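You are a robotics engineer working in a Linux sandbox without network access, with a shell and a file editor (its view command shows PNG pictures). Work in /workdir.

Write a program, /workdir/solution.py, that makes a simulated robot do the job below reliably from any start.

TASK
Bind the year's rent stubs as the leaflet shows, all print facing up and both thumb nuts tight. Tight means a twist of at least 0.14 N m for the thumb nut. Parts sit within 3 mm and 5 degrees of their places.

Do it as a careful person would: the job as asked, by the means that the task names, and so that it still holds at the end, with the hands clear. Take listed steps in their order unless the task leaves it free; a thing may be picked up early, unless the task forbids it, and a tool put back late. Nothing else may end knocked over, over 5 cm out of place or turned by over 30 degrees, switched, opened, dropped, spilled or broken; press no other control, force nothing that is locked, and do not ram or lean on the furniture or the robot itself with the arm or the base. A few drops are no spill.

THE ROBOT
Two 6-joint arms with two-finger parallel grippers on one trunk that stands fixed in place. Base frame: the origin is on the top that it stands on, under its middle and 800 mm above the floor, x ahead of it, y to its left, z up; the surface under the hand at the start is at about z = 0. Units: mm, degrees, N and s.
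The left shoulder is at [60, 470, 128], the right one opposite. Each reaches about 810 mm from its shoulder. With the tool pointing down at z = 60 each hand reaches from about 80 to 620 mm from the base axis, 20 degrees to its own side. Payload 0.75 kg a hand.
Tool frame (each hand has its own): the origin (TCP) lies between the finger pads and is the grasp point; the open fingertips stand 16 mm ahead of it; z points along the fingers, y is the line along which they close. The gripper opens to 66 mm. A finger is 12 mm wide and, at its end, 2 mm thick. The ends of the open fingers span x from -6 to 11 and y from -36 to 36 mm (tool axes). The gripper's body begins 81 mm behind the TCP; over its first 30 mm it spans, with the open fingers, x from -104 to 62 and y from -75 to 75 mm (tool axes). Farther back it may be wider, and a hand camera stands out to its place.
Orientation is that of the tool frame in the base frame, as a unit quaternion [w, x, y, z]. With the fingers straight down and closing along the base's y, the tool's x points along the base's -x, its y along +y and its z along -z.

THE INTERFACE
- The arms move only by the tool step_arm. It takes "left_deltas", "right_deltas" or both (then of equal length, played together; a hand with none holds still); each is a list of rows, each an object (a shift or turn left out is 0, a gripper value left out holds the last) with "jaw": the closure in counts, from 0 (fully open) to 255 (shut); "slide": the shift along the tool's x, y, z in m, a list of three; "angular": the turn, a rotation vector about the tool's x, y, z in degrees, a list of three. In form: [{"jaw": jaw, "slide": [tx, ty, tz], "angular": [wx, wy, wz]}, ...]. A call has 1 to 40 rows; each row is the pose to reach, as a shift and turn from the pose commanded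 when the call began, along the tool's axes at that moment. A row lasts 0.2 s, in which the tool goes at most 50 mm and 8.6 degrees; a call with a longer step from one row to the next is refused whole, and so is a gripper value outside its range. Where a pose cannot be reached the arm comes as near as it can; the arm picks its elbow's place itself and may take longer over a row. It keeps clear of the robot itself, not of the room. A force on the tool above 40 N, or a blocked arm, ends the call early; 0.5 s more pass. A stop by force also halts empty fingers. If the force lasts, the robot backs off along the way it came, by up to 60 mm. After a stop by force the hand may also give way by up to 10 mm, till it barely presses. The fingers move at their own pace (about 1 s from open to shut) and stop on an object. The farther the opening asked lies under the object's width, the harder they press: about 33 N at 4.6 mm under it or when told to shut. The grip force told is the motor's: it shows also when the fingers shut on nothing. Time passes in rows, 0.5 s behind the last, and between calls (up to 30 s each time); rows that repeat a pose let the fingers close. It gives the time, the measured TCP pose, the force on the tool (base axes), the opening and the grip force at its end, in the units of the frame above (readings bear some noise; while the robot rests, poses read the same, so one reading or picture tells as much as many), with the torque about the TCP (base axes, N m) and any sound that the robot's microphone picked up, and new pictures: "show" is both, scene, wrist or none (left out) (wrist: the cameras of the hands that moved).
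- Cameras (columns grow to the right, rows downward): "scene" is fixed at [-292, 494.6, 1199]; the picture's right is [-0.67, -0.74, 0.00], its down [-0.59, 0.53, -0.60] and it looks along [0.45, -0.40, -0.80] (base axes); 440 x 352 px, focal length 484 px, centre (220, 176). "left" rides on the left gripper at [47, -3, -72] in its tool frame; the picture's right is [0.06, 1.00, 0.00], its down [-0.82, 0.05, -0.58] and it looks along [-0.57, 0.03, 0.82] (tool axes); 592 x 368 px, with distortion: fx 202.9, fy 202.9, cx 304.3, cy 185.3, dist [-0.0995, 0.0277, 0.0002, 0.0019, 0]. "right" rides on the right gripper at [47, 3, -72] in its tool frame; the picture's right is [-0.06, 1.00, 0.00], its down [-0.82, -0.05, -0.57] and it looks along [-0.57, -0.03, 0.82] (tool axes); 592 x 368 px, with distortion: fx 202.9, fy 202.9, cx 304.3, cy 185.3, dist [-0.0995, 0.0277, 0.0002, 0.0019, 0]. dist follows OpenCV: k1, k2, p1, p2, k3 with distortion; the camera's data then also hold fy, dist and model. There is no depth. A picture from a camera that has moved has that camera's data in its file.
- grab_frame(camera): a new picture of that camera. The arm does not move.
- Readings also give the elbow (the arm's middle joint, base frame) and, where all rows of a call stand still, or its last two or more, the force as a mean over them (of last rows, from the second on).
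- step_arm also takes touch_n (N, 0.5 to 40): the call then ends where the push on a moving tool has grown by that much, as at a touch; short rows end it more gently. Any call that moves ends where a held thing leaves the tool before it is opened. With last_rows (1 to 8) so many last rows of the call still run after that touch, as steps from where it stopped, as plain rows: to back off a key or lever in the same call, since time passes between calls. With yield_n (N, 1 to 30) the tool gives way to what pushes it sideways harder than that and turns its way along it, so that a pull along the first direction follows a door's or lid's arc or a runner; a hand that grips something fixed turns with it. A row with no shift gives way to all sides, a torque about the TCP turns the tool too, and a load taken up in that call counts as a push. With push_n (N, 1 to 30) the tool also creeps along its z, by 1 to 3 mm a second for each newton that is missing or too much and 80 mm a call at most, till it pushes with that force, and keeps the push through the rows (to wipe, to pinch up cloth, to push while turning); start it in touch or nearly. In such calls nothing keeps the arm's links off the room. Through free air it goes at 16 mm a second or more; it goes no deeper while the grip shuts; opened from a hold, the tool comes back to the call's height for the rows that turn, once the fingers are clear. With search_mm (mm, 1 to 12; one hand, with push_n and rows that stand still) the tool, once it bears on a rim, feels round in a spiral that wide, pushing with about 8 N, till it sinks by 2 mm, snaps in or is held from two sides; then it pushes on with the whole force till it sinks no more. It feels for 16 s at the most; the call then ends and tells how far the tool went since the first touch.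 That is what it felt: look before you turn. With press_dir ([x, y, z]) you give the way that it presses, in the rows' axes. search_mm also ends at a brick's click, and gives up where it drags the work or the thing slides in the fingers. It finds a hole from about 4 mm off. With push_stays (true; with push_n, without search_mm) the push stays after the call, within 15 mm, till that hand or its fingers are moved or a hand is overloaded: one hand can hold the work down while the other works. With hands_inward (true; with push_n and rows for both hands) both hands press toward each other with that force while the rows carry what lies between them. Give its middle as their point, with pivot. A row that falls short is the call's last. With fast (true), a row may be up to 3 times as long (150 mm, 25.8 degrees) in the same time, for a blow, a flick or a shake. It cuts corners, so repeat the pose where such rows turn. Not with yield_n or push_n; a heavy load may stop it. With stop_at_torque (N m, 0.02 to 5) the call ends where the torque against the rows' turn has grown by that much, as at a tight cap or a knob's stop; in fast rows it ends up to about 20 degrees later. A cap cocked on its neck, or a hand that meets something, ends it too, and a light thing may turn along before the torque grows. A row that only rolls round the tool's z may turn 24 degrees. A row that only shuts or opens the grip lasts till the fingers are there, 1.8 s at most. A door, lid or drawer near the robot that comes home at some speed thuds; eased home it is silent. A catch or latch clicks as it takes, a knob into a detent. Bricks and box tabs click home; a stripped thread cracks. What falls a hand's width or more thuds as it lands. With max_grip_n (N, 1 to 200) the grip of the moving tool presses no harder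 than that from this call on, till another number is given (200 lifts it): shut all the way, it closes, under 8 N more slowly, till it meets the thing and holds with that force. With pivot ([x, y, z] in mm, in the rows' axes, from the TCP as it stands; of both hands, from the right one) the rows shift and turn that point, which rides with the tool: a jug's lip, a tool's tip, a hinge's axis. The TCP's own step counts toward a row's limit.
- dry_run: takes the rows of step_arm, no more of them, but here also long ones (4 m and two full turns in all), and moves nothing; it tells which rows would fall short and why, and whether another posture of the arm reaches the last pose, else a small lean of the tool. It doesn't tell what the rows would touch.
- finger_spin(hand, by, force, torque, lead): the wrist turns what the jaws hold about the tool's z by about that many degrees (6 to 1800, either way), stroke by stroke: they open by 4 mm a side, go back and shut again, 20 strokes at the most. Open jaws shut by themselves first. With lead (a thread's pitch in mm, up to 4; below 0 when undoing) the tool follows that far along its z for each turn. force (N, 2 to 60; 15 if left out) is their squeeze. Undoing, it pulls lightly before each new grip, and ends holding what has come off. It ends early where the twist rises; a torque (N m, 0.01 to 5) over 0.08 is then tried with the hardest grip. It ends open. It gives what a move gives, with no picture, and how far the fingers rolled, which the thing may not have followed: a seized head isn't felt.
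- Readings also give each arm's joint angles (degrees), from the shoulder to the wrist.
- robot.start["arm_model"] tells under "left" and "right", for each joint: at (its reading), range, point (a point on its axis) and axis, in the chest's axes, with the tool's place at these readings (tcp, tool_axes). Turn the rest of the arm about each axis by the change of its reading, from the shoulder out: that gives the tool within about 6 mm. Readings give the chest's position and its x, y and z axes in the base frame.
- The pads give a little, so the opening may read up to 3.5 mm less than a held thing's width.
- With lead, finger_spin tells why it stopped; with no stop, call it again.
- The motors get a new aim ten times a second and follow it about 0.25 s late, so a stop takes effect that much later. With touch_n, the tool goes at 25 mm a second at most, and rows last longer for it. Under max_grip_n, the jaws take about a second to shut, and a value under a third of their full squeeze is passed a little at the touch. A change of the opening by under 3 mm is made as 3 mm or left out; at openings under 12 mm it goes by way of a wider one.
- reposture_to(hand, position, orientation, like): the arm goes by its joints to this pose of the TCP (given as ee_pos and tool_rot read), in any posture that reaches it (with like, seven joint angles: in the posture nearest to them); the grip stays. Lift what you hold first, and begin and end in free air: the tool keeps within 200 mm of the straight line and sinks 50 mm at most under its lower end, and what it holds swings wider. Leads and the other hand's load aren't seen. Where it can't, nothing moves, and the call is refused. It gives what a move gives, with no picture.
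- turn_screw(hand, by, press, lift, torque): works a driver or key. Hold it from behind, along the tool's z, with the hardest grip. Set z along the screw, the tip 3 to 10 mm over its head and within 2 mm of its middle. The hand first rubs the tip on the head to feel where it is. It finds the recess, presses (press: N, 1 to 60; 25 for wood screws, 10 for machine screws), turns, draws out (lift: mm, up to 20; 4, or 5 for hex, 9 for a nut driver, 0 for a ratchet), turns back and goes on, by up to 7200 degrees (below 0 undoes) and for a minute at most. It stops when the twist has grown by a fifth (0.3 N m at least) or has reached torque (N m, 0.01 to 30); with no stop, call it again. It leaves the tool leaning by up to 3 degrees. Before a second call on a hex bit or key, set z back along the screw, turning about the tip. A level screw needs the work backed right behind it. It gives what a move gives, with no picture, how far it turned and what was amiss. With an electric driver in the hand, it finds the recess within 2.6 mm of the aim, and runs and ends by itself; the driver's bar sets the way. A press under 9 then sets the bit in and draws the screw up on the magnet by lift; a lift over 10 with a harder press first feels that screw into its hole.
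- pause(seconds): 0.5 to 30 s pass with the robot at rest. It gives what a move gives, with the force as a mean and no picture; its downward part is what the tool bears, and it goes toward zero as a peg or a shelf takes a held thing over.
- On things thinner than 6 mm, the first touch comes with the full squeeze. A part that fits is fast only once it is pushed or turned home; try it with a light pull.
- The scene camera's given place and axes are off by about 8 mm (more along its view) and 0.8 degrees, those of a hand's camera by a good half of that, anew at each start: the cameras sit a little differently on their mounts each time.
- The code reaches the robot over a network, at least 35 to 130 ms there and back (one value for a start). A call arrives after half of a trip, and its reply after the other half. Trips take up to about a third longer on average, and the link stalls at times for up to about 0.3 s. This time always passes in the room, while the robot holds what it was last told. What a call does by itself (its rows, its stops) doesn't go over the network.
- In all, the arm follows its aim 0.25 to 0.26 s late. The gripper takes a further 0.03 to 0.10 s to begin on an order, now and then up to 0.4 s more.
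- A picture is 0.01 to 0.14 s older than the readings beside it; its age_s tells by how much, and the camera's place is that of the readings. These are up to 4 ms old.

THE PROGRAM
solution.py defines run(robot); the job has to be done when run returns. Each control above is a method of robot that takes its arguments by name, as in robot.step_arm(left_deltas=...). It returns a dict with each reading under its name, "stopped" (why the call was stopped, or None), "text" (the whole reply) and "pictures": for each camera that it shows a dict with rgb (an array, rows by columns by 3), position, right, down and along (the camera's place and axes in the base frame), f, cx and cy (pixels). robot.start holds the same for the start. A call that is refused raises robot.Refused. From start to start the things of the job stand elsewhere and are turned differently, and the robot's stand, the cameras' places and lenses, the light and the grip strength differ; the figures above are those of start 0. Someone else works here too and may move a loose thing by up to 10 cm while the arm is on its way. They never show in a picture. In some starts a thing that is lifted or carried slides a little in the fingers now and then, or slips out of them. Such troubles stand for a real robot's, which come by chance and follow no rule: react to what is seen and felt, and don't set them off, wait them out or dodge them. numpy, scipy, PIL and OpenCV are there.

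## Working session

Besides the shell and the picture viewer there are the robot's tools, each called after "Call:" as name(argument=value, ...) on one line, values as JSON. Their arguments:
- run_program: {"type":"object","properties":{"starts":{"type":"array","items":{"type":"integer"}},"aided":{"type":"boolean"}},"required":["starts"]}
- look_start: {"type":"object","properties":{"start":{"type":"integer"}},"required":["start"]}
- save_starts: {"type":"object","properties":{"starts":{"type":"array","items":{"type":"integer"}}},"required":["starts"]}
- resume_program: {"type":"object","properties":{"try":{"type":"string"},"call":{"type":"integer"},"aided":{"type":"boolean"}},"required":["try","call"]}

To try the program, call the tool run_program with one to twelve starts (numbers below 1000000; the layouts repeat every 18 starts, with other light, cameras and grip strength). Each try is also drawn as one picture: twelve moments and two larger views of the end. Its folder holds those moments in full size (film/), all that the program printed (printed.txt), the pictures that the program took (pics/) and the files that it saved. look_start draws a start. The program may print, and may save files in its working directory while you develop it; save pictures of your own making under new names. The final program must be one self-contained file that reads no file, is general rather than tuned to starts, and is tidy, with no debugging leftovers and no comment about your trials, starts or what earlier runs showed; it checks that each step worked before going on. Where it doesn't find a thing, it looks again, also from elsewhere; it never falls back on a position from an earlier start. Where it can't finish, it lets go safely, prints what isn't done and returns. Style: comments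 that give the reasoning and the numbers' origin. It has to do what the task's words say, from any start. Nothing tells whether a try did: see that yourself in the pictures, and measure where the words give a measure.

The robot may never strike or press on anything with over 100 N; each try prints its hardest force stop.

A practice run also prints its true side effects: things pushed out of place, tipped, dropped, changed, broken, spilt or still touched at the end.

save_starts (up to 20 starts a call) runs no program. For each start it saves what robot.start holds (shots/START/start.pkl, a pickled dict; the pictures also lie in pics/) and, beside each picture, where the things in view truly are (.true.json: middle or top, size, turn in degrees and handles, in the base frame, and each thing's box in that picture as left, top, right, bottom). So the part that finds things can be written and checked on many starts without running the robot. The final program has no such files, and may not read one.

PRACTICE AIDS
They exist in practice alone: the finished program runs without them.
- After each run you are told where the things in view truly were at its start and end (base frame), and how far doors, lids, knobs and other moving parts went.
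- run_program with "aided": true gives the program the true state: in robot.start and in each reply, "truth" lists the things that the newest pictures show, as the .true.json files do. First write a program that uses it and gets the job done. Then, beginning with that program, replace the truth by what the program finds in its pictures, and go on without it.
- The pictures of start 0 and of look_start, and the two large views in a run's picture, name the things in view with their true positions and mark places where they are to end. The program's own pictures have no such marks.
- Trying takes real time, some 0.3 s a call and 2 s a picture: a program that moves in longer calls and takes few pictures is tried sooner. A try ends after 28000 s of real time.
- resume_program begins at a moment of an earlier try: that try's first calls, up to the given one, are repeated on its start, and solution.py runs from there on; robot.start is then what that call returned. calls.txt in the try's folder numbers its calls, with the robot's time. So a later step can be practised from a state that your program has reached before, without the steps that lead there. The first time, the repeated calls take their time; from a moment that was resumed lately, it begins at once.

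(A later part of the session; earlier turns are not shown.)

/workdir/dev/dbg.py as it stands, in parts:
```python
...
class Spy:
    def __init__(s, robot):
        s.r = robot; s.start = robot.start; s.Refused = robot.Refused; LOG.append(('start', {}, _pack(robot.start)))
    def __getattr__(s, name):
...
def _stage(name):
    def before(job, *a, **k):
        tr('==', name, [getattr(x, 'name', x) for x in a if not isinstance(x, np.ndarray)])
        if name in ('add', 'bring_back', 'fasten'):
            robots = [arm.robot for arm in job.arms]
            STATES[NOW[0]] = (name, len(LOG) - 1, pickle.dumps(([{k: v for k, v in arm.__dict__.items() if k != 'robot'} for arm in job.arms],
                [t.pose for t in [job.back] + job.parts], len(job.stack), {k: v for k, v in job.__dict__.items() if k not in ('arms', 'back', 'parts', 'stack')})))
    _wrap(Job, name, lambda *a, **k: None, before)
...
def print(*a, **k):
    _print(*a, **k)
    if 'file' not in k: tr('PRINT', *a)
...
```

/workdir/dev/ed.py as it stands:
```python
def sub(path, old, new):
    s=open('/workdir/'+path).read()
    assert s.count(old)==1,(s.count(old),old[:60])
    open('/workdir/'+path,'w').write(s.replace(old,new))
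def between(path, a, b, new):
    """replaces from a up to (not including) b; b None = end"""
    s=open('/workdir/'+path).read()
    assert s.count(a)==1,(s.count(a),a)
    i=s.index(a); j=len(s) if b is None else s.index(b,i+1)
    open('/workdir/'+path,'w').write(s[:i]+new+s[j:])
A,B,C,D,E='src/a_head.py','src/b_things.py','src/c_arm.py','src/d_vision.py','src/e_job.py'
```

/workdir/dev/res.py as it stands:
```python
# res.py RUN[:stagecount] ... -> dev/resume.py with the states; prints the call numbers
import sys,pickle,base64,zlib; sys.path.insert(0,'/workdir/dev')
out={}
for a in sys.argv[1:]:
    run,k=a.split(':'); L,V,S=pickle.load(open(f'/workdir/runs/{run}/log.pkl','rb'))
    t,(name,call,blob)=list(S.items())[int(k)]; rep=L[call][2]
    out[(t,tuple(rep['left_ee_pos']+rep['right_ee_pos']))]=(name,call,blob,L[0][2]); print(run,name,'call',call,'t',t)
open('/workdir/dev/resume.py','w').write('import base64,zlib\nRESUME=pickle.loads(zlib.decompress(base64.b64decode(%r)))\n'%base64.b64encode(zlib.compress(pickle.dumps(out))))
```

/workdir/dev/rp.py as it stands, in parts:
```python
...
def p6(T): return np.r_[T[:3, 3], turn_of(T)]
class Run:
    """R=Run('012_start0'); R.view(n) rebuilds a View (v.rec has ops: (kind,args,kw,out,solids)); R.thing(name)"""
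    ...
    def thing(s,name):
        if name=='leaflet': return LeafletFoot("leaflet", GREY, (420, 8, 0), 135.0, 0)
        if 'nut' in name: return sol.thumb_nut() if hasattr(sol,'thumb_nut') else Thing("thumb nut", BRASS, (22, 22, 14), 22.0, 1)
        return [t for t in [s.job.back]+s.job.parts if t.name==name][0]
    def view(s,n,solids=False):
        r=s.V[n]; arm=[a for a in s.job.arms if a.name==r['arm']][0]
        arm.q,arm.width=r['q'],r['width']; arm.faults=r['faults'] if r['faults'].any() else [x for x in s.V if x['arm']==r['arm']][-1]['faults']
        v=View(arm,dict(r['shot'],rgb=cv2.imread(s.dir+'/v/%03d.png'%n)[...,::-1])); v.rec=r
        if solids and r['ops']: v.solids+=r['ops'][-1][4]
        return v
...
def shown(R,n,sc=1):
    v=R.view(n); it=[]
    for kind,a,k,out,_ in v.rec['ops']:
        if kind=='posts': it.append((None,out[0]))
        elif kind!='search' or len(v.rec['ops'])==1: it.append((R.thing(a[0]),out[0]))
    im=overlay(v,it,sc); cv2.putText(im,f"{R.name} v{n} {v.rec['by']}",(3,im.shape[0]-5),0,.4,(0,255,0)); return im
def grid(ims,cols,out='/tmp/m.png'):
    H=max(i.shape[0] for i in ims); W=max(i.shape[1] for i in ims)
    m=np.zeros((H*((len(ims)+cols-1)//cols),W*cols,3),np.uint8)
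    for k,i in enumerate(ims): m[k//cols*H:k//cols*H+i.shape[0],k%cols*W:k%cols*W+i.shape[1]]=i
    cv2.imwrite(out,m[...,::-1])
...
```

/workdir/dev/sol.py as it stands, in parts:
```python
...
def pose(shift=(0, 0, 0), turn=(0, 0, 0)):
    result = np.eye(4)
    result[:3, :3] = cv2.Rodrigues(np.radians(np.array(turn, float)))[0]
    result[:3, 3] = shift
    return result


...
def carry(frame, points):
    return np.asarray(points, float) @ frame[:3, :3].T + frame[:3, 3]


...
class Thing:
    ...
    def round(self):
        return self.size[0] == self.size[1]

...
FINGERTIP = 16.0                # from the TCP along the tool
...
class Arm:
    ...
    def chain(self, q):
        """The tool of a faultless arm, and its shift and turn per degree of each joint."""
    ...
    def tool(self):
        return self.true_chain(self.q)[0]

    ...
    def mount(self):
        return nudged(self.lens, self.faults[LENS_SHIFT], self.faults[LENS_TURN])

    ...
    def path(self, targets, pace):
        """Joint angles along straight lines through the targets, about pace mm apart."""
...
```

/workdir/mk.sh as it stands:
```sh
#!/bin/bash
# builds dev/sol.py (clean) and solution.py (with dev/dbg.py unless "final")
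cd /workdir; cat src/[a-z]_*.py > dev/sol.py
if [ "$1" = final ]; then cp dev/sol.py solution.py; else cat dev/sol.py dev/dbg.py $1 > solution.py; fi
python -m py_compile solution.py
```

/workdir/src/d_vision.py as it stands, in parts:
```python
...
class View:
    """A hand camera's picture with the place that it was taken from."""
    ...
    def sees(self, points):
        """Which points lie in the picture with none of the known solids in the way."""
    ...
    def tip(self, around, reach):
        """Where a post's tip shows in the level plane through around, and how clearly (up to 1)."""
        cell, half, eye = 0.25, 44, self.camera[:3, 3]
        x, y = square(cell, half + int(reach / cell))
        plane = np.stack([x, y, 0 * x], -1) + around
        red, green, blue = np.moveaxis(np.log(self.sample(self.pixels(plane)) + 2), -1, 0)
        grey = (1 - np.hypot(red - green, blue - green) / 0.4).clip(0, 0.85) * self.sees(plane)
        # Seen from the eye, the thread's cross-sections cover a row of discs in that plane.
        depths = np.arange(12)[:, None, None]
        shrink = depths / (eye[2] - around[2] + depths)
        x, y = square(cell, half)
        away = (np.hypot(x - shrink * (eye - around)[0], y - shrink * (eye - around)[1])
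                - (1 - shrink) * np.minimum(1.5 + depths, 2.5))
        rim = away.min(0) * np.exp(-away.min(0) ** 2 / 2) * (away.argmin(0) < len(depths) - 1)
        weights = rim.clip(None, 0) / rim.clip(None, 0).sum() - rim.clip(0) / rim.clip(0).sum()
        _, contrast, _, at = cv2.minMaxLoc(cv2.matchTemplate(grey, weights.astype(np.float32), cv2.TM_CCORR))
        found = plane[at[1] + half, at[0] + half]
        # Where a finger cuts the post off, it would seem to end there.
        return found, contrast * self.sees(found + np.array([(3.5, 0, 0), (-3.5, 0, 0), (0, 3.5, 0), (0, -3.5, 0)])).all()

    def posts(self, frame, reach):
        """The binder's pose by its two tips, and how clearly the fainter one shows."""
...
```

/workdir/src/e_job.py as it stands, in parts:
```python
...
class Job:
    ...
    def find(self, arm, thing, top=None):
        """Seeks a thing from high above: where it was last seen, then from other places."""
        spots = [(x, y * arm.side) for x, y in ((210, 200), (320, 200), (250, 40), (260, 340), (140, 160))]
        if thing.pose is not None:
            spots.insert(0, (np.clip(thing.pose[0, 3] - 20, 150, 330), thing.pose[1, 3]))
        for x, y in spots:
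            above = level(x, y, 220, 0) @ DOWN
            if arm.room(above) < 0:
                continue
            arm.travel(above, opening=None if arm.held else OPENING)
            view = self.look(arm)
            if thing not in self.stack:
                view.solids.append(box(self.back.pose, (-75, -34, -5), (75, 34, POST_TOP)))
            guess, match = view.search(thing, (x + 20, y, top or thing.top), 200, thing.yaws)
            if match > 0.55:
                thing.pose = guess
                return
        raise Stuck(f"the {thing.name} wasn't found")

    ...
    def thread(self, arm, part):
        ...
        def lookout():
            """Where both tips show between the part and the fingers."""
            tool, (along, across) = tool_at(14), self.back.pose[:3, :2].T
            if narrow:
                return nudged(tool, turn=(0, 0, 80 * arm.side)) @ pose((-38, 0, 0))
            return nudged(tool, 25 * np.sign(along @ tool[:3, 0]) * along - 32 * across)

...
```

View /tmp/m.png

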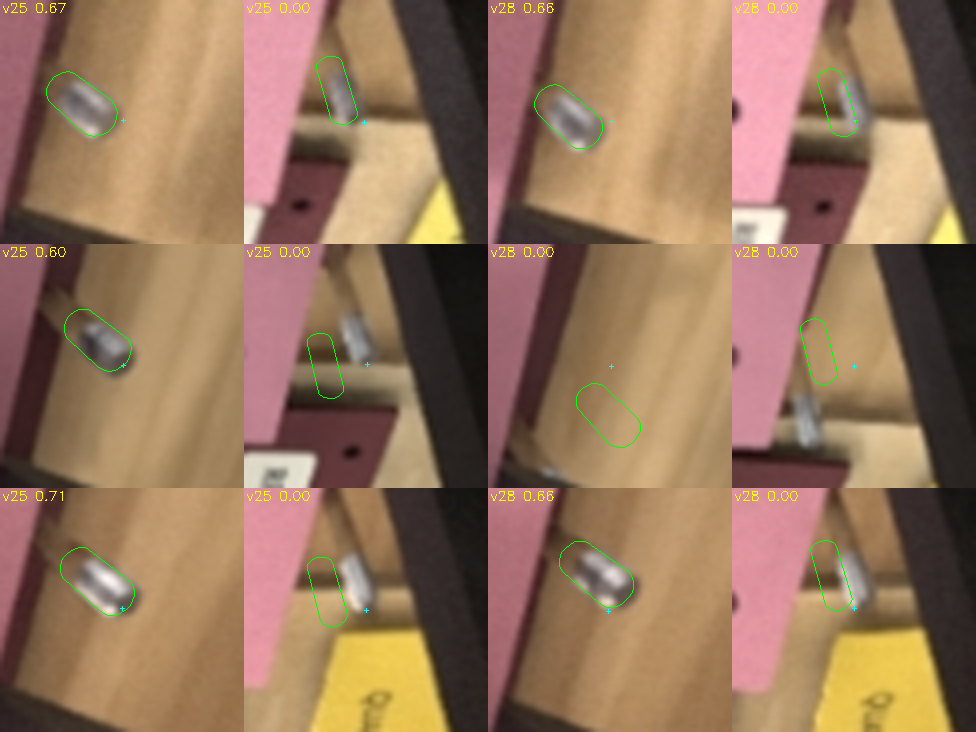

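```bash
cd /workdir && cat > /tmp/mask.py <<'E'
import sys; sys.path.insert(0,'dev')
from rp import *
ims=[]
for run,n in (('013_start0',25),('013_start14',25),('013_start4',25),('013_start4',19)):
    R=Run(run); v=R.view(n)
    u=np.stack(np.meshgrid(np.arange(592.),np.arange(368.)),-1).reshape(-1,1,2)
    K=np.array([[v.focal[0],0,v.centre[0]],[0,v.focal[1],v.centre[1]],[0,0,1]])
    r=cv2.undistortPointsIter(u,K,np.array(v.distortion),None,None,(3,50,1e-6)).reshape(368,592,2)
    P=carry(v.camera,np.concatenate([r,np.ones((368,592,1))],-1)*300)
    m=v.sees(P).astype(np.uint8); im=(255*(v.rgb/255)**.7).astype(np.uint8); im[m!=cv2.erode(m,np.ones((2,2)))]=(0,255,0); ims.append(im); print(v.arm.mount[:3,3])
grid(ims,2)
E
python /tmp/mask.py; grep -n "search binder" runs/013_start14/trace.txt | head
```

```text
[ 41.5   -2.93 -70.75]
[ 45.8   -0.8  -72.51]
[ 45.5   -2.25 -67.2 ]
[ 47.52   2.17 -71.36]
30:  46   92.8 v20 search binder back [336.41  10.87  49.32] match 0.91
40:  56  114.3 v21 search binder back [207.   -21.79 -80.78] match 0.94
73:  79  147.5 v26 search binder back [ 277.   -220.03   90.  ] match 0.19
75:  81  150.6 v27 search binder back [204.   0. 102.] match 0.65
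82:  86  159.0 v29 search binder back [ 276. -200.   90.] match 0.18
84:  88  162.0 v30 search binder back [204.   0. 102.] match 0.65
91:  93  170.4 v32 search binder back [ 276. -200.   90.] match 0.19
93:  95  173.5 v33 search binder back [204.   0.  96.] match 0.65
100: 100  182.4 v35 search binder back [ 276. -200.   90.] match 0.19
102: 102  185.4 v36 search binder back [204.   0. 102.] match 0.64
```

View /tmp/m.png

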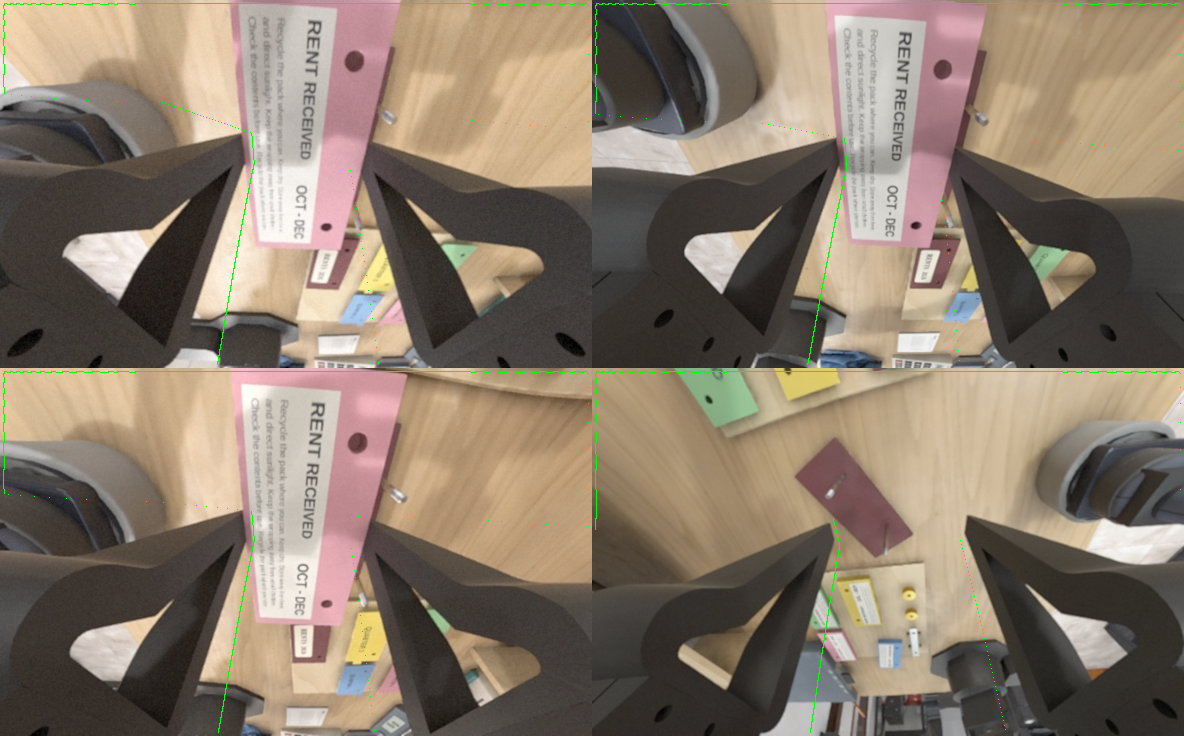

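```bash
cd /workdir && cat > /tmp/fm.py <<'E'
import sys; sys.path.insert(0,'dev')
from rp import *
for run,n in (('013_start14',25),('013_start4',25),('013_start4',19)):
    R=Run(run); v=R.view(n)
    K=np.array([[v.focal[0],0,v.centre[0]],[0,v.focal[1],v.centre[1]],[0,0,1]])
    dark=cv2.GaussianBlur(v.rgb,(3,3),0).max(-1)<85
    M=v.arm.mount
    def ray(u):
        r=cv2.undistortPointsIter(np.array([[u]],float),K,np.array(v.distortion),None,None,(3,50,1e-6))[0,0]; return M[:3,:3]@np.r_[r,1]
    out=[]
    for row in (160,170,180,200,220,250,280,300):
        c=130 if row>250 else 150
        c=np.nonzero(dark[row,:246 if row<200 else 232 if row<260 else 212])[0].max()+.5
        d=ray((c,row)); p=M[:3,3]+d*(-v.width/2-M[1,3])/d[1]; out.append(p[[0,2]].round(1))
    print('inner',*out)
    out=[]
    for col in (10,50,100,150,200,230):
        row=np.nonzero(dark[138:,592-col])[0].min()+137.5
        d=ray((592-col,row)); out.append((d/d[2])[:2].round(2))
    print('upper dx/dz,dy/dz',*out,M[:3,3])
E
python /tmp/fm.py
```

```text
inner [0.5 9.3] [-2.9  6. ] [-3.5 -1.2] [ -3.7 -14.5] [ -5.9 -22.9] [ -7.7 -34.2] [ -9.1 -43.5] [-18.4 -44.8]
upper dx/dz,dy/dz [-0.7   1.94] [-0.71  1.67] [-0.71  1.29] [-0.58  0.86] [-0.48  0.51] [-0.43  0.33] [ 45.8   -0.8  -72.51]
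inner [ 1.9 12. ] [-2.2 10.2] [-3.6  4.1] [ -1.9 -11.3] [ -5.3 -18.1] [ -6.8 -29.5] [ -8.4 -38.4] [ -8.7 -43.8]
upper dx/dz,dy/dz [-0.87  2.12] [-0.89  1.83] [-0.76  1.34] [-0.61  0.89] [-0.51  0.53] [-0.68  0.39] [ 45.5   -2.25 -67.2 ]
inner [ 3.2 16.4] [-2.8 16.8] [-5.  10.9] [-5.9 -3.5] [-10.7 -11. ] [-11.4 -25.8] [-14.2 -36.1] [-15.  -42.5]
upper dx/dz,dy/dz [-0.47  1.51] [-0.46  1.29] [-0.44  1.  ] [-0.62  0.77] [-0.51  0.45] [-1.73  0.42] [ 47.52   2.17 -71.36]
```

```bash
cd /workdir && python - <<'EOF'
import sys; sys.path.insert(0,'dev')
from ed import *
between(D,"        # Each finger is a wedge","    def pixels",'''        # Each finger is a wedge; these five planes enclose its outline in the pictures.
        wedge = np.array([(0, -1, 0, -0.5), (0, 1, 0.7, -16), (1, 0.2, 0.36, -16), (-1, 0, 0.15, -7),
                          (0, 0, 1, -FINGERTIP - 2)])
        self.solids = [wedge * (1, s, 1, 1) @ inv(self.tool @ pose((0, s * self.width / 2, 0))) for s in (1, -1)]

''')
EOF
./mk.sh; sed -i 's/cv2.erode(m,np.ones((2,2)))/cv2.erode(m,np.ones((3,3)))/' /tmp/mask.py; python /tmp/mask.py
```

```text
[ 41.5   -2.93 -70.75]
[ 45.8   -0.8  -72.51]
[ 45.5   -2.25 -67.2 ]
[ 47.52   2.17 -71.36]
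```

View /tmp/m.png

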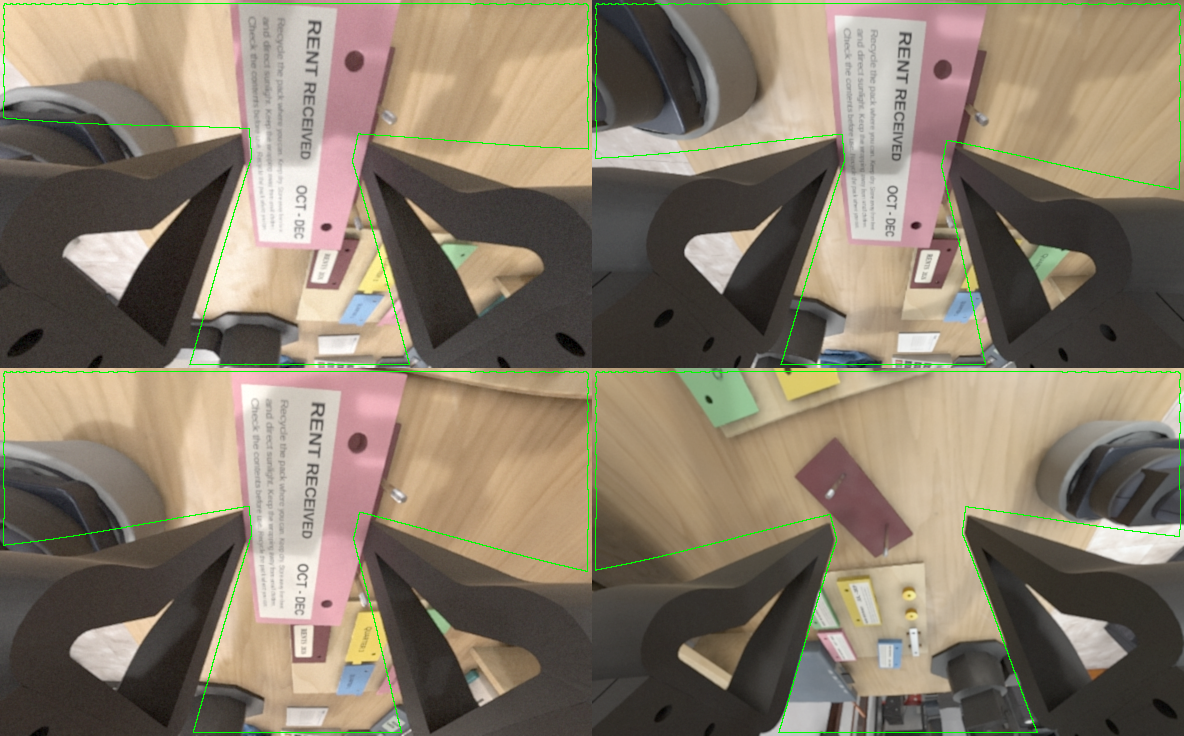

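```bash
cd /workdir && python - <<'EOF'
import sys; sys.path.insert(0,'dev')
from ed import *
sub(D,"(0, -1, 0, -0.5), (0, 1, 0.7, -16)","(0, -1, 0, 0), (0, 1, 0.7, -16)")
sub(D,"self.sees(found + np.array([(3.5, 0, 0), (-3.5, 0, 0), (0, 3.5, 0), (0, -3.5, 0)])).all()","self.sees(found + np.array([(3, 0, 0), (-3, 0, 0), (0, 3, 0), (0, -3, 0)])).all()")
sub(E,"25 * np.sign(along @ tool[:3, 0]) * along - 32 * across","25 * np.sign(along @ tool[:3, 0]) * along - 31 * across")
sub(E,"        if thing.pose is not None:\n            spots.insert(0, (np.clip(thing.pose[0, 3] - 20, 150, 330), thing.pose[1, 3]))",
"        if thing.pose is not None:\n            aside = (30, 190 * arm.side) if arm.held else (-20, 0)      # what is held hides what is below\n            spots.insert(0, (thing.pose[:2, 3] + aside).clip((150, -400), (330, 400)))")
EOF
./mk.sh; python - <<'E'
import sys; sys.path.insert(0,'dev')
from rp import *
for run in ('013_start0','013_start14','013_start4'):
  R=Run(run)
  ns=[r['n'] for r in R.V if any(o[0]=='posts' for o in r['ops'])]
  print(p6(R.V[ns[0]]['back']))
  for n in ns[:1 if '14' in run else 10]:
    v=R.view(n,True); F=v.rec['ops'][-1][1][0]
    f,c=v.posts(F,9); print(n,p6(f)[[0,1,2,5]],round(c,2))
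E
```

```text
[203.11  -0.67   5.44  -0.07   0.08 -93.09]
25 [200.91  -0.98   4.12 -92.96] 0.53
28 [201.29  -0.6    3.55 -93.16] 0.53
31 [200.6   -0.48   4.32 -92.95] 0.51
34 [200.6   -0.23   4.32 -92.95] 0.52
37 [200.83  -0.24   4.08 -93.14] 0.51
40 [200.71  -0.79   4.06 -92.96] 0.53
43 [200.71  -0.54   4.06 -92.96] 0.51
46 [200.47  -0.93   4.33 -93.13] 0.53
49 [200.72  -0.43   4.33 -93.13] 0.49
52 [200.59   0.02   4.08 -93.14] 0.54
[207.   -22.03   5.23  -0.09  -0.02 -80.55]
25 [205.55 -20.99   5.   -80.34] 0.59
[205.84  24.15   6.36  -0.06  -0.04 -83.68]
25 [205.12  25.16   6.14 -83.48] 0.64
28 [205.63  24.83   5.68 -83.57] 0.61
31 [205.65  24.34   5.4  -83.72] 0.66
34 [205.58  24.61   5.93 -83.41] 0.63
37 [205.37  24.82   5.69 -83.57] 0.63
40 [205.65  24.58   5.43 -83.72] 0.65
43 [205.8   24.54   5.18 -83.7 ] 0.65
46 [205.92  24.83   5.43 -83.72] 0.63
49 [205.48  24.62   5.91 -83.59] 0.64
52 [205.51  24.62   5.92 -83.59] 0.63
```

```bash
cd /workdir && python dev/res.py 013_start0:1 013_start14:1 013_start4:1 && ./mk.sh dev/resume.py && sed -n '1,3p;52,56p' runs/013_start0/calls.txt | cut -c1-150
```

```text
013_start0 add call 53 t 110.5
013_start14 add call 57 t 118.5
013_start4 add call 53 t 112.3
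1 2.4 s step_arm
2 4.5 s step_arm
3 6.1 s step_arm
52 106.3 s grab_frame
53 110.5 s step_arm
54 113.5 s step_arm
55 113.7 s grab_frame
56 115.1 s step_arm
```

Call:
resume_program(try="013_start0", call=53)

```text
start 0: the program crashed; ended at 111 s after 0 calls; force stops 0; side effects: none; picture: runs/014_start0/film.png
truly, at the start (base frame, mm): binder back middle [264.0, -3.0, 37.0], turned -99.0 degrees; stub block middle [391.0, 313.0, 14.0], turned -89.0 degrees; divider middle [358.0, -339.0, 16.0], turned -96.0 degrees; stub block middle [309.0, 176.0, 14.0], turned -89.0 degrees; divider middle [290.0, -195.0, 16.0], turned -96.0 degrees; stub block middle [392.0, 177.0, 14.0], turned -89.0 degrees; divider middle [373.0, -204.0, 16.0], turned -96.0 degrees; stub block middle [308.0, 312.0, 14.0], turned -89.0 degrees; divider middle [276.0, -330.0, 16.0], turned -96.0 degrees; binder cover middle [208.0, -181.0, 17.0], turned -96.0 degrees; clamp bar middle [225.0, 312.0, 17.0], turned -89.0 degrees; thumb nut middle [223.0, 225.0, 15.0], turned 172.0 degrees; thumb nut middle [226.0, 157.0, 15.0], turned -89.0 degrees; divider board middle [283.0, -260.0, 8.0], turned -96.0 degrees; stub board middle [308.0, 242.0, 8.0], turned -89.0 degrees; binder leaflet middle [631.0, -6.0, 268.0], turned -89.0 degrees
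truly, at the end (base frame, mm): binder back middle [201.0, -2.0, 37.0], turned -93.0 degrees; stub block middle [391.0, 313.0, 14.0], turned -89.0 degrees; divider middle [358.0, -339.0, 16.0], turned -96.0 degrees; stub block middle [309.0, 176.0, 14.0], turned -89.0 degrees; divider middle [290.0, -195.0, 16.0], turned -96.0 degrees; stub block middle [392.0, 177.0, 14.0], turned -89.0 degrees; divider middle [373.0, -204.0, 16.0], turned -96.0 degrees; stub block middle [308.0, 312.0, 14.0], turned -89.0 degrees; divider middle [276.0, -330.0, 16.0], turned -96.0 degrees; binder cover middle [208.0, -181.0, 17.0], turned -96.0 degrees; clamp bar middle [225.0, 312.0, 17.0], turned -89.0 degrees; thumb nut middle [223.0, 225.0, 15.0], turned 172.0 degrees; thumb nut middle [226.0, 157.0, 15.0], turned -89.0 degrees; divider board middle [283.0, -260.0, 8.0], turned -96.0 degrees; stub board middle [308.0, 242.0, 8.0], turned -89.0 degrees; receipt pad middle [265.0, -571.0, 3.0], turned -86.0 degrees
truly, parts that move: punch waste drawer slides from 0 (shut) to 120 (open) mm: 0 at the start, 0 to 0 on the way, 0 at the end
cpu 0
Traceback (most recent call last):
  File "solution.py", line 1074, in run
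    _run(spy)
    ~~~~^^^^^
  File "solution.py", line 982, in run
    job.work()
    ~~~~~~~~^^
  File "solution.py", line 970, in work
    self.add(part)
    ~~~~~~~~^^^^^^
  File "solution.py", line 1066, in <lambda>
    add = job.add; job.add = lambda part: part in job.stack or add(part)
                                                               ~~~^^^^^^
  File "solution.py", line 1013, in new
    if before: before(self, *a, **k)
               ~~~~~~^^^^^^^^^^^^^^^
  File "solution.py", line 1044, in before
    STATES[NOW[0]] = (name, len(LOG) - 1, pickle.dumps(([{k: v for k, v in arm.__dict__.items() if k != 'robot'} for arm in job.arms],
                                          ~~~~~~~~~~~~^^^^^^^^^^^^^^^^^^^^^^^^^^^^^^^^^^^^^^^^^^^^^^^^^^^^^^^^^^^^^^^^^^^^^^^^^^^^^^^^
AttributeError: Can't get local object '_restore.<locals>.<lambda>'
```

```bash
cd /workdir && sed -i "s/if k not in ('arms', 'back', 'parts', 'stack')}/if k not in ('arms', 'back', 'parts', 'stack') and not callable(v)}/; s/s.r = robot; s.start = robot.start;/NOW[0] = robot.start['time_s']; s.r = robot; s.start = robot.start;/" dev/dbg.py && ./mk.sh dev/resume.py
```

```text
(no output)
```

Call:
resume_program(try="013_start0", call=53)

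```text
start 0: the program ran to its end; ended at 259 s after 89 calls; force stops 0; side effects: binder divider pink is still touched; picture: runs/015_start0/film.png
truly, at the start (base frame, mm): binder back middle [264.0, -3.0, 37.0], turned -99.0 degrees; stub block middle [391.0, 313.0, 14.0], turned -89.0 degrees; divider middle [358.0, -339.0, 16.0], turned -96.0 degrees; stub block middle [309.0, 176.0, 14.0], turned -89.0 degrees; divider middle [290.0, -195.0, 16.0], turned -96.0 degrees; stub block middle [392.0, 177.0, 14.0], turned -89.0 degrees; divider middle [373.0, -204.0, 16.0], turned -96.0 degrees; stub block middle [308.0, 312.0, 14.0], turned -89.0 degrees; divider middle [276.0, -330.0, 16.0], turned -96.0 degrees; binder cover middle [208.0, -181.0, 17.0], turned -96.0 degrees; clamp bar middle [225.0, 312.0, 17.0], turned -89.0 degrees; thumb nut middle [223.0, 225.0, 15.0], turned 172.0 degrees; thumb nut middle [226.0, 157.0, 15.0], turned -89.0 degrees; divider board middle [283.0, -260.0, 8.0], turned -96.0 degrees; stub board middle [308.0, 242.0, 8.0], turned -89.0 degrees; binder leaflet middle [631.0, -6.0, 268.0], turned -89.0 degrees
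truly, at the end (base frame, mm): binder back middle [201.0, -2.0, 37.0], turned -93.0 degrees; stub block middle [200.0, -1.0, 12.0], turned -93.0 degrees; divider middle [166.0, -30.0, 80.0], turned -91.0 degrees; stub block middle [309.0, 176.0, 14.0], turned -89.0 degrees; divider middle [290.0, -195.0, 16.0], turned -96.0 degrees; stub block middle [392.0, 177.0, 14.0], turned -89.0 degrees; divider middle [373.0, -204.0, 16.0], turned -96.0 degrees; stub block middle [308.0, 312.0, 14.0], turned -89.0 degrees; divider middle [276.0, -330.0, 16.0], turned -96.0 degrees; binder cover middle [208.0, -181.0, 17.0], turned -96.0 degrees; clamp bar middle [225.0, 312.0, 17.0], turned -89.0 degrees; thumb nut middle [223.0, 225.0, 15.0], turned 172.0 degrees; thumb nut middle [226.0, 157.0, 15.0], turned -89.0 degrees; stub board middle [308.0, 242.0, 8.0], turned -89.0 degrees; divider board middle [283.0, -260.0, 8.0], turned -96.0 degrees; punch waste drawer middle [542.0, 467.0, 12.0], slid to 0.0 (shut 0.0, open 120.0)
truly, parts that move: punch waste drawer slides from 0 (shut) to 120 (open) mm: 0 at the start, 0 to 0 on the way, 0 at the end; postage label printer print button slides from 0 (shut) to 2 (open) mm: -0 at the start, -0 to -0 on the way, -0 at the end
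pink stub block [8.74 8.84]
the pink divider wouldn't go over the posts
cpu 7
```

```bash
cd /workdir; sed -n '/== thread/,$p' runs/015_start0/trace.txt | head -n 50 | cut -c1-150; python - <<'E'
import sys; sys.path.insert(0,'dev')
from rp import *
R=Run('015_start0')
grid([shown(R,n) for n in (4,6,7,8,9,10)],2)
E
```

```text
  16  130.8 == thread ['left', 'pink stub block']
  17  134.8    move l [173.  26. 109.] err [-1.4   1.56 -2.02  0.14  0.14  0.04] F [0.8, -0.5, 1.8] w 51.2 
  18  135.7    move l [173.  26. 109.] err [-0.21  1.48 -2.62  0.49  0.06  0.06] F [-3.6, 9.0, -2.2] w 51.2 
  19  135.7 v3 fit pink stub block z 98.4 d [-0.05 -0.05  0.21  0.55 -0.05 -0.  ] share 0.92
  19  135.7 v3 posts d [ 0.21 -1.84 -1.59  0.1  -0.01  0.12] 0.51
  20  137.2    move l [201.  -1.  97.] err [ 0.5   2.23 -3.4   0.36 -0.05  0.04] F [-0.7, 1.0, 3.0] w 51.2 
  21  138.0    move l [201.  -1.  96.] err [-0.41  0.56 -1.78  0.37  0.13 -0.03] F [-2.6, 8.0, -1.5] w 51.2 
  23  140.0    move l [201.  -1.  87.] err [ 0.03  0.73 -2.6   0.33 -0.02 -0.03] F [-0.1, -1.5, 1.8] w 51.2 
  24  140.0 v5 fit pink stub block z 76.4 d [ 0.02  0.01 -0.13 -0.23 -0.26  0.03] share 0.94
  24  140.0 PRINT pink stub block [8.74 8.84]
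  25  143.4    move l [201.  -1.  24.] err [0.45 0.73 0.81 0.18 0.09 0.01] F [0.6, -2.8, 5.9] w 51.2 
  26  143.4 v6 fit pink stub block z 25.2 d [-6.54 -0.95  8.35  5.99  1.91  0.18] share 0.46
  28  146.6    move l [202.   0. 120.] err [-0.63 -0.96 -0.87 -0.01 -0.19 -0.25] F [-0.8, 1.6, -3.8] w 65.9 
  29  146.6 v7 fit pink stub block z 17.5 d [-1.09  0.76  2.98  0.26 -0.35  0.12] share 0.44
  30  150.2    move l [220. 300. 180.] err [-1.09  0.82  2.66 -0.8  -0.4  -0.35] F [4.2, -4.6, 2.4] w 65.9 
  30  150.2 == add ['pink divider']
  30  150.2 == take ['right', 'pink divider']
  31  153.1    move r [ 360. -342.   72.] err [-1.22 -1.37 -1.55 -0.19  0.41  0.21] F [-0.5, -0.5, 3.0] w 65.9 
  32  153.1 v8 search pink divider [ 360.91 -334.17  -96.39] match 0.97
  32  153.1 v8 fit pink divider z 16.1 d [ 0.16 -1.04 -0.21 -0.01 -0.09  0.21] share 1.00
  32  153.1    clutter 0 [0. 0.]
  34  155.5    move r [ 360. -334.   27.] err [ 0.06 -0.73 -1.61  0.    0.17 -0.3 ] F [1.4, 0.2, 2.2] w 62.1 
  35  156.3    move r [ 360. -334.   27.] err [ 0.14 -0.93 -0.43  0.02 -0.07 -0.04] F [-0.9, -1.2, -5.4] w 62.1 
  36  158.2    shut 51.4
  37  159.6    move r [ 360. -334.   57.] err [-1.32 -0.46 -0.54  0.23 -0.11  0.1 ] F [-1.3, -1.3, -5.1] w 51.4 
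  38  159.6 v9 fit pink divider z 45.1 d [-0.68 -0.31  0.34  0.19  0.05 -0.15] share 0.96
  38  159.6 == thread ['right', 'pink divider']
  39  163.8    move r [169. -25. 102.] err [-3.12 -0.1   0.23 -0.42 -0.07 -0.  ] F [-0.3, 1.9, 2.2] w 51.4 
  40  164.7    move r [169. -25. 102.] err [-2.71 -0.18 -0.96 -0.39 -0.08  0.06] F [0.1, 7.2, -0.7] w 51.4 
  41  164.7 v10 fit pink divider z 88.9 d [-0.05 -0.02  0.04  0.28  0.23 -0.01] share 0.76
  41  164.7 v10 posts d [ 1.43 -1.32  1.92  0.    0.    0.6 ] 0.0
  41  164.7 == find ['right', 'pink stub block', 15.1]
  42  168.9    move r [ 231. -191.  220.] err [-0.94 -0.77  0.03  0.22  0.01 -0.1 ] F [3.3, 6.5, 3.2] w 51.4 
  43  168.9 v11 search pink stub block [201.26   3.22 -90.  ] match 0.82
  44  173.3    move r [171. -22. 102.] err [-1.52 -0.91 -1.22 -0.2   0.03  0.26] F [1.0, -0.2, 2.5] w 51.4 
  45  174.1    move r [171. -22. 102.] err [-1.43 -0.94 -3.15 -0.64  0.03 -0.15] F [-2.9, -9.1, -0.9] w 51.4 
  46  174.1 v12 fit pink divider z 87.2 d [ 0.02  0.04 -0.02 -0.41 -0.11  0.02] share 0.77
  46  174.1 v12 posts d [ 6.   -3.1   4.43  0.    0.   -1.01] 0.0
  46  174.1 == find ['right', 'pink stub block', 15.1]
  47  178.4    move r [ 231. -187.  220.] err [-0.5  -1.05  0.66  0.13 -0.28  0.2 ] F [1.9, 6.2, 1.3] w 51.4 
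  48  178.4 v13 search pink stub block [201.26   3.22 -90.  ] match 0.81
  49  182.7    move r [171. -22. 102.] err [-1.69  0.44 -1.1  -0.32  0.13  0.37] F [-0.3, 1.2, 3.2] w 51.4 
  50  183.6    move r [171. -22. 102.] err [-1.17 -0.07 -2.99 -0.31  0.08 -0.02] F [1.5, 10.6, -0.6] w 51.4 
  51  183.6 v14 fit pink divider z 92.0 d [-0.48  1.53  4.62 -0.97 -4.73  1.37] share 0.73
  51  183.6 v14 posts d [ 5.84 -3.09  4.64  0.    0.   -0.84] 0.0
  51  183.6 == find ['right', 'pink stub block', 15.1]
  52  187.8    move r [ 231. -187.  220.] err [-1.51 -0.73  0.29 -0.02  0.04  0.17] F [3.2, 6.5, 2.7] w 51.4 
  53  187.8 v15 search pink stub block [201.26   1.22 -90.  ] match 0.82
  54  192.2    move r [169. -25.  97.] err [-0.78 -1.72 -1.66 -0.36 -0.03  0.37] F [0.0, 1.8, 2.9] w 51.4 
  55  193.0    move r [169. -25.  97.] err [-0.57 -1.81 -2.65 -0.33  0.02  0.03] F [-1.5, -2.8, -3.8] w 51.4 
```

View /tmp/m.png

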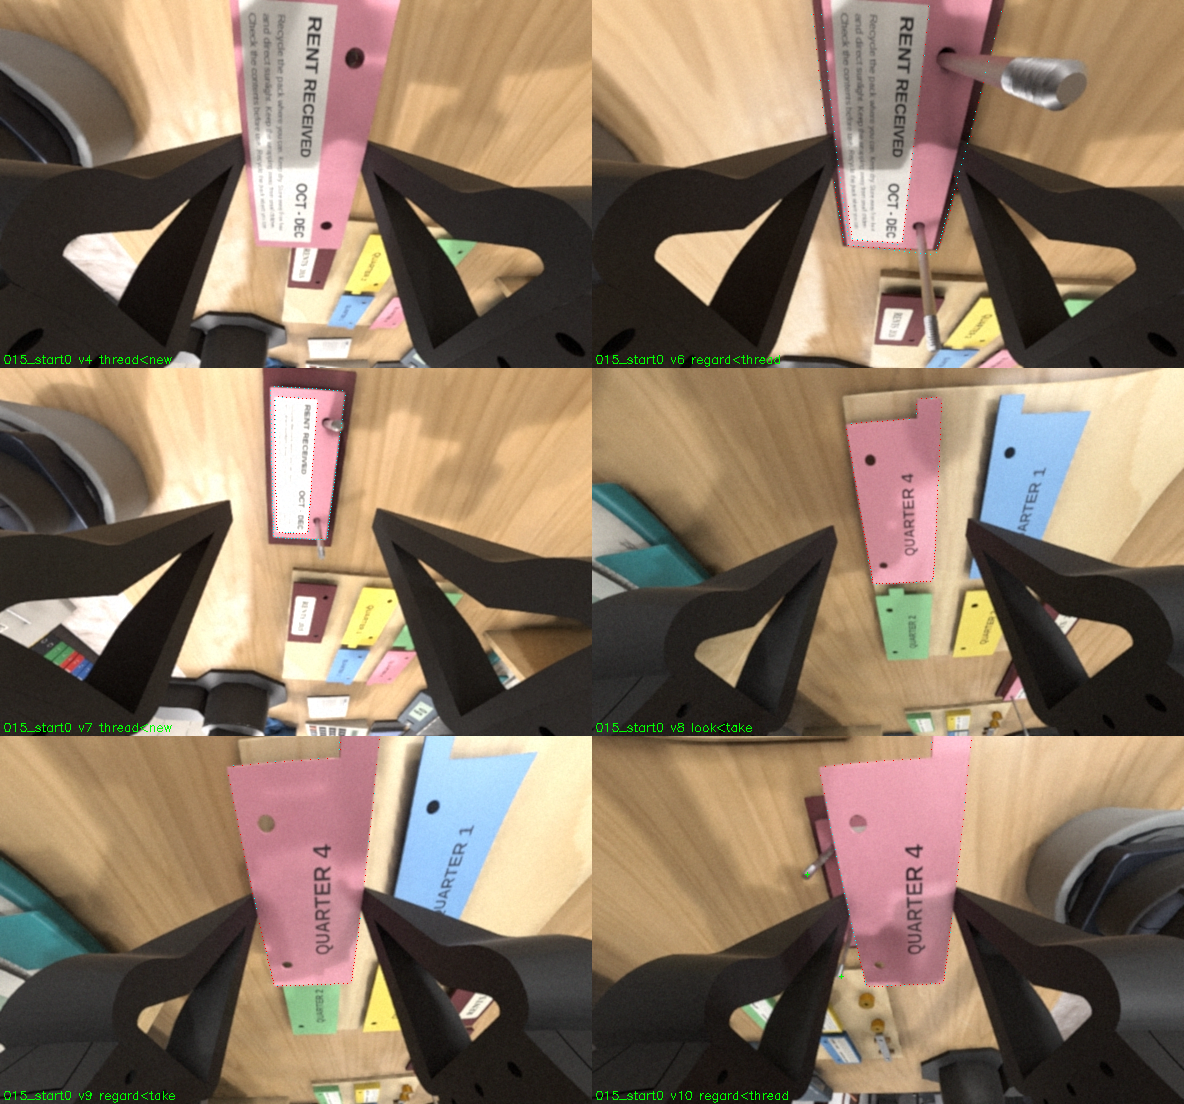

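```bash
cd /workdir && cat > dev/play.py <<'E'
import sys; sys.path.insert(0,'dev')
from rp import *
for run in sys.argv[1:]:
    R=Run(run)
    for arm in R.job.arms:
        rows=[]; prev=None
        for name,kw,rep in R.L:
            d=rep.get('dbg')
            if d and d['arm']==arm.name and not rep['stopped']:
                sense=np.round((d['aim']-d['want']-d['lead'].mean(0))/(np.ptp(d['lead'],axis=0)/2)).clip(-1,1)
                moved=abs(d['q']-prev)>0.08 if prev is not None else np.ones(6,bool)
                rows.append((d['aim']-d['q'],sense*moved,arm.chain(d['q'])[1][2],np.ones(6)*len(kw[arm.name+'_deltas']))); prev=d['q']
        if len(rows)<15: continue
        Y,S,G,N=np.transpose(rows,(1,0,2)); out=[]
        for j in range(6):
            m=S[:,j]!=0; g=G[m,j]-[0,-7.5,6,0,0,0][j]*0-np.mean(G[m,j])
            X=np.c_[np.ones(m.sum()),S[m,j]] 
            if j in (1,): X=np.c_[X,g,g*S[m,j]]
            c=np.linalg.lstsq(X,Y[m,j],rcond=None)[0]; out.append(' '.join('%5.2f'%x for x in c)+' (%.2f)'%np.std(Y[m,j]-X@c))
        print(run[4:],arm.name[0],len(rows),'g%.1f'%G[:,1].mean(),'|'.join(out))
E
python dev/play.py 013_start0 013_start4 013_start14 015_start0
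```

```text
start0 l 59 g-7.1 -0.04  0.22 (0.17)|-0.54  0.58  0.16 -0.01 (0.15)|-0.36  0.47 (0.21)| 0.08  0.06 (0.16)|-0.17  0.07 (0.18)| 0.03  0.39 (0.22)
start0 r 17 g-6.4 -0.02  0.29 (0.18)|-0.52  0.44  0.13  0.02 (0.15)|-0.22  0.44 (0.29)|-0.03  0.11 (0.18)|-0.21  0.14 (0.19)|-0.04  0.35 (0.25)
start4 l 66 g-6.9 -0.01  0.35 (0.12)|-0.74  0.59  0.19 -0.03 (0.19)|-0.22  0.42 (0.24)| 0.01  0.11 (0.16)|-0.30  0.05 (0.15)|-0.01  0.31 (0.21)
start14 l 71 g-7.1 -0.04  0.24 (0.11)|-0.86  0.61  0.18 -0.06 (0.19)|-0.13  0.43 (0.23)| 0.08  0.04 (0.15)|-0.25  0.06 (0.22)|-0.01  0.28 (0.19)
start0 l 16 g-7.1  0.07  0.14 (0.10)|-0.59  0.66  0.15 -0.09 (0.13)|-0.42  0.48 (0.20)|-0.05  0.10 (0.11)|-0.22  0.08 (0.17)| 0.10  0.23 (0.16)
start0 r 35 g-7.1 -0.06  0.21 (0.11)|-2.41  2.22  1.54 -1.58 (0.12)|-0.23  0.48 (0.22)| 0.05  0.05 (0.11)|-0.28  0.19 (0.19)|-0.05  0.24 (0.25)
```

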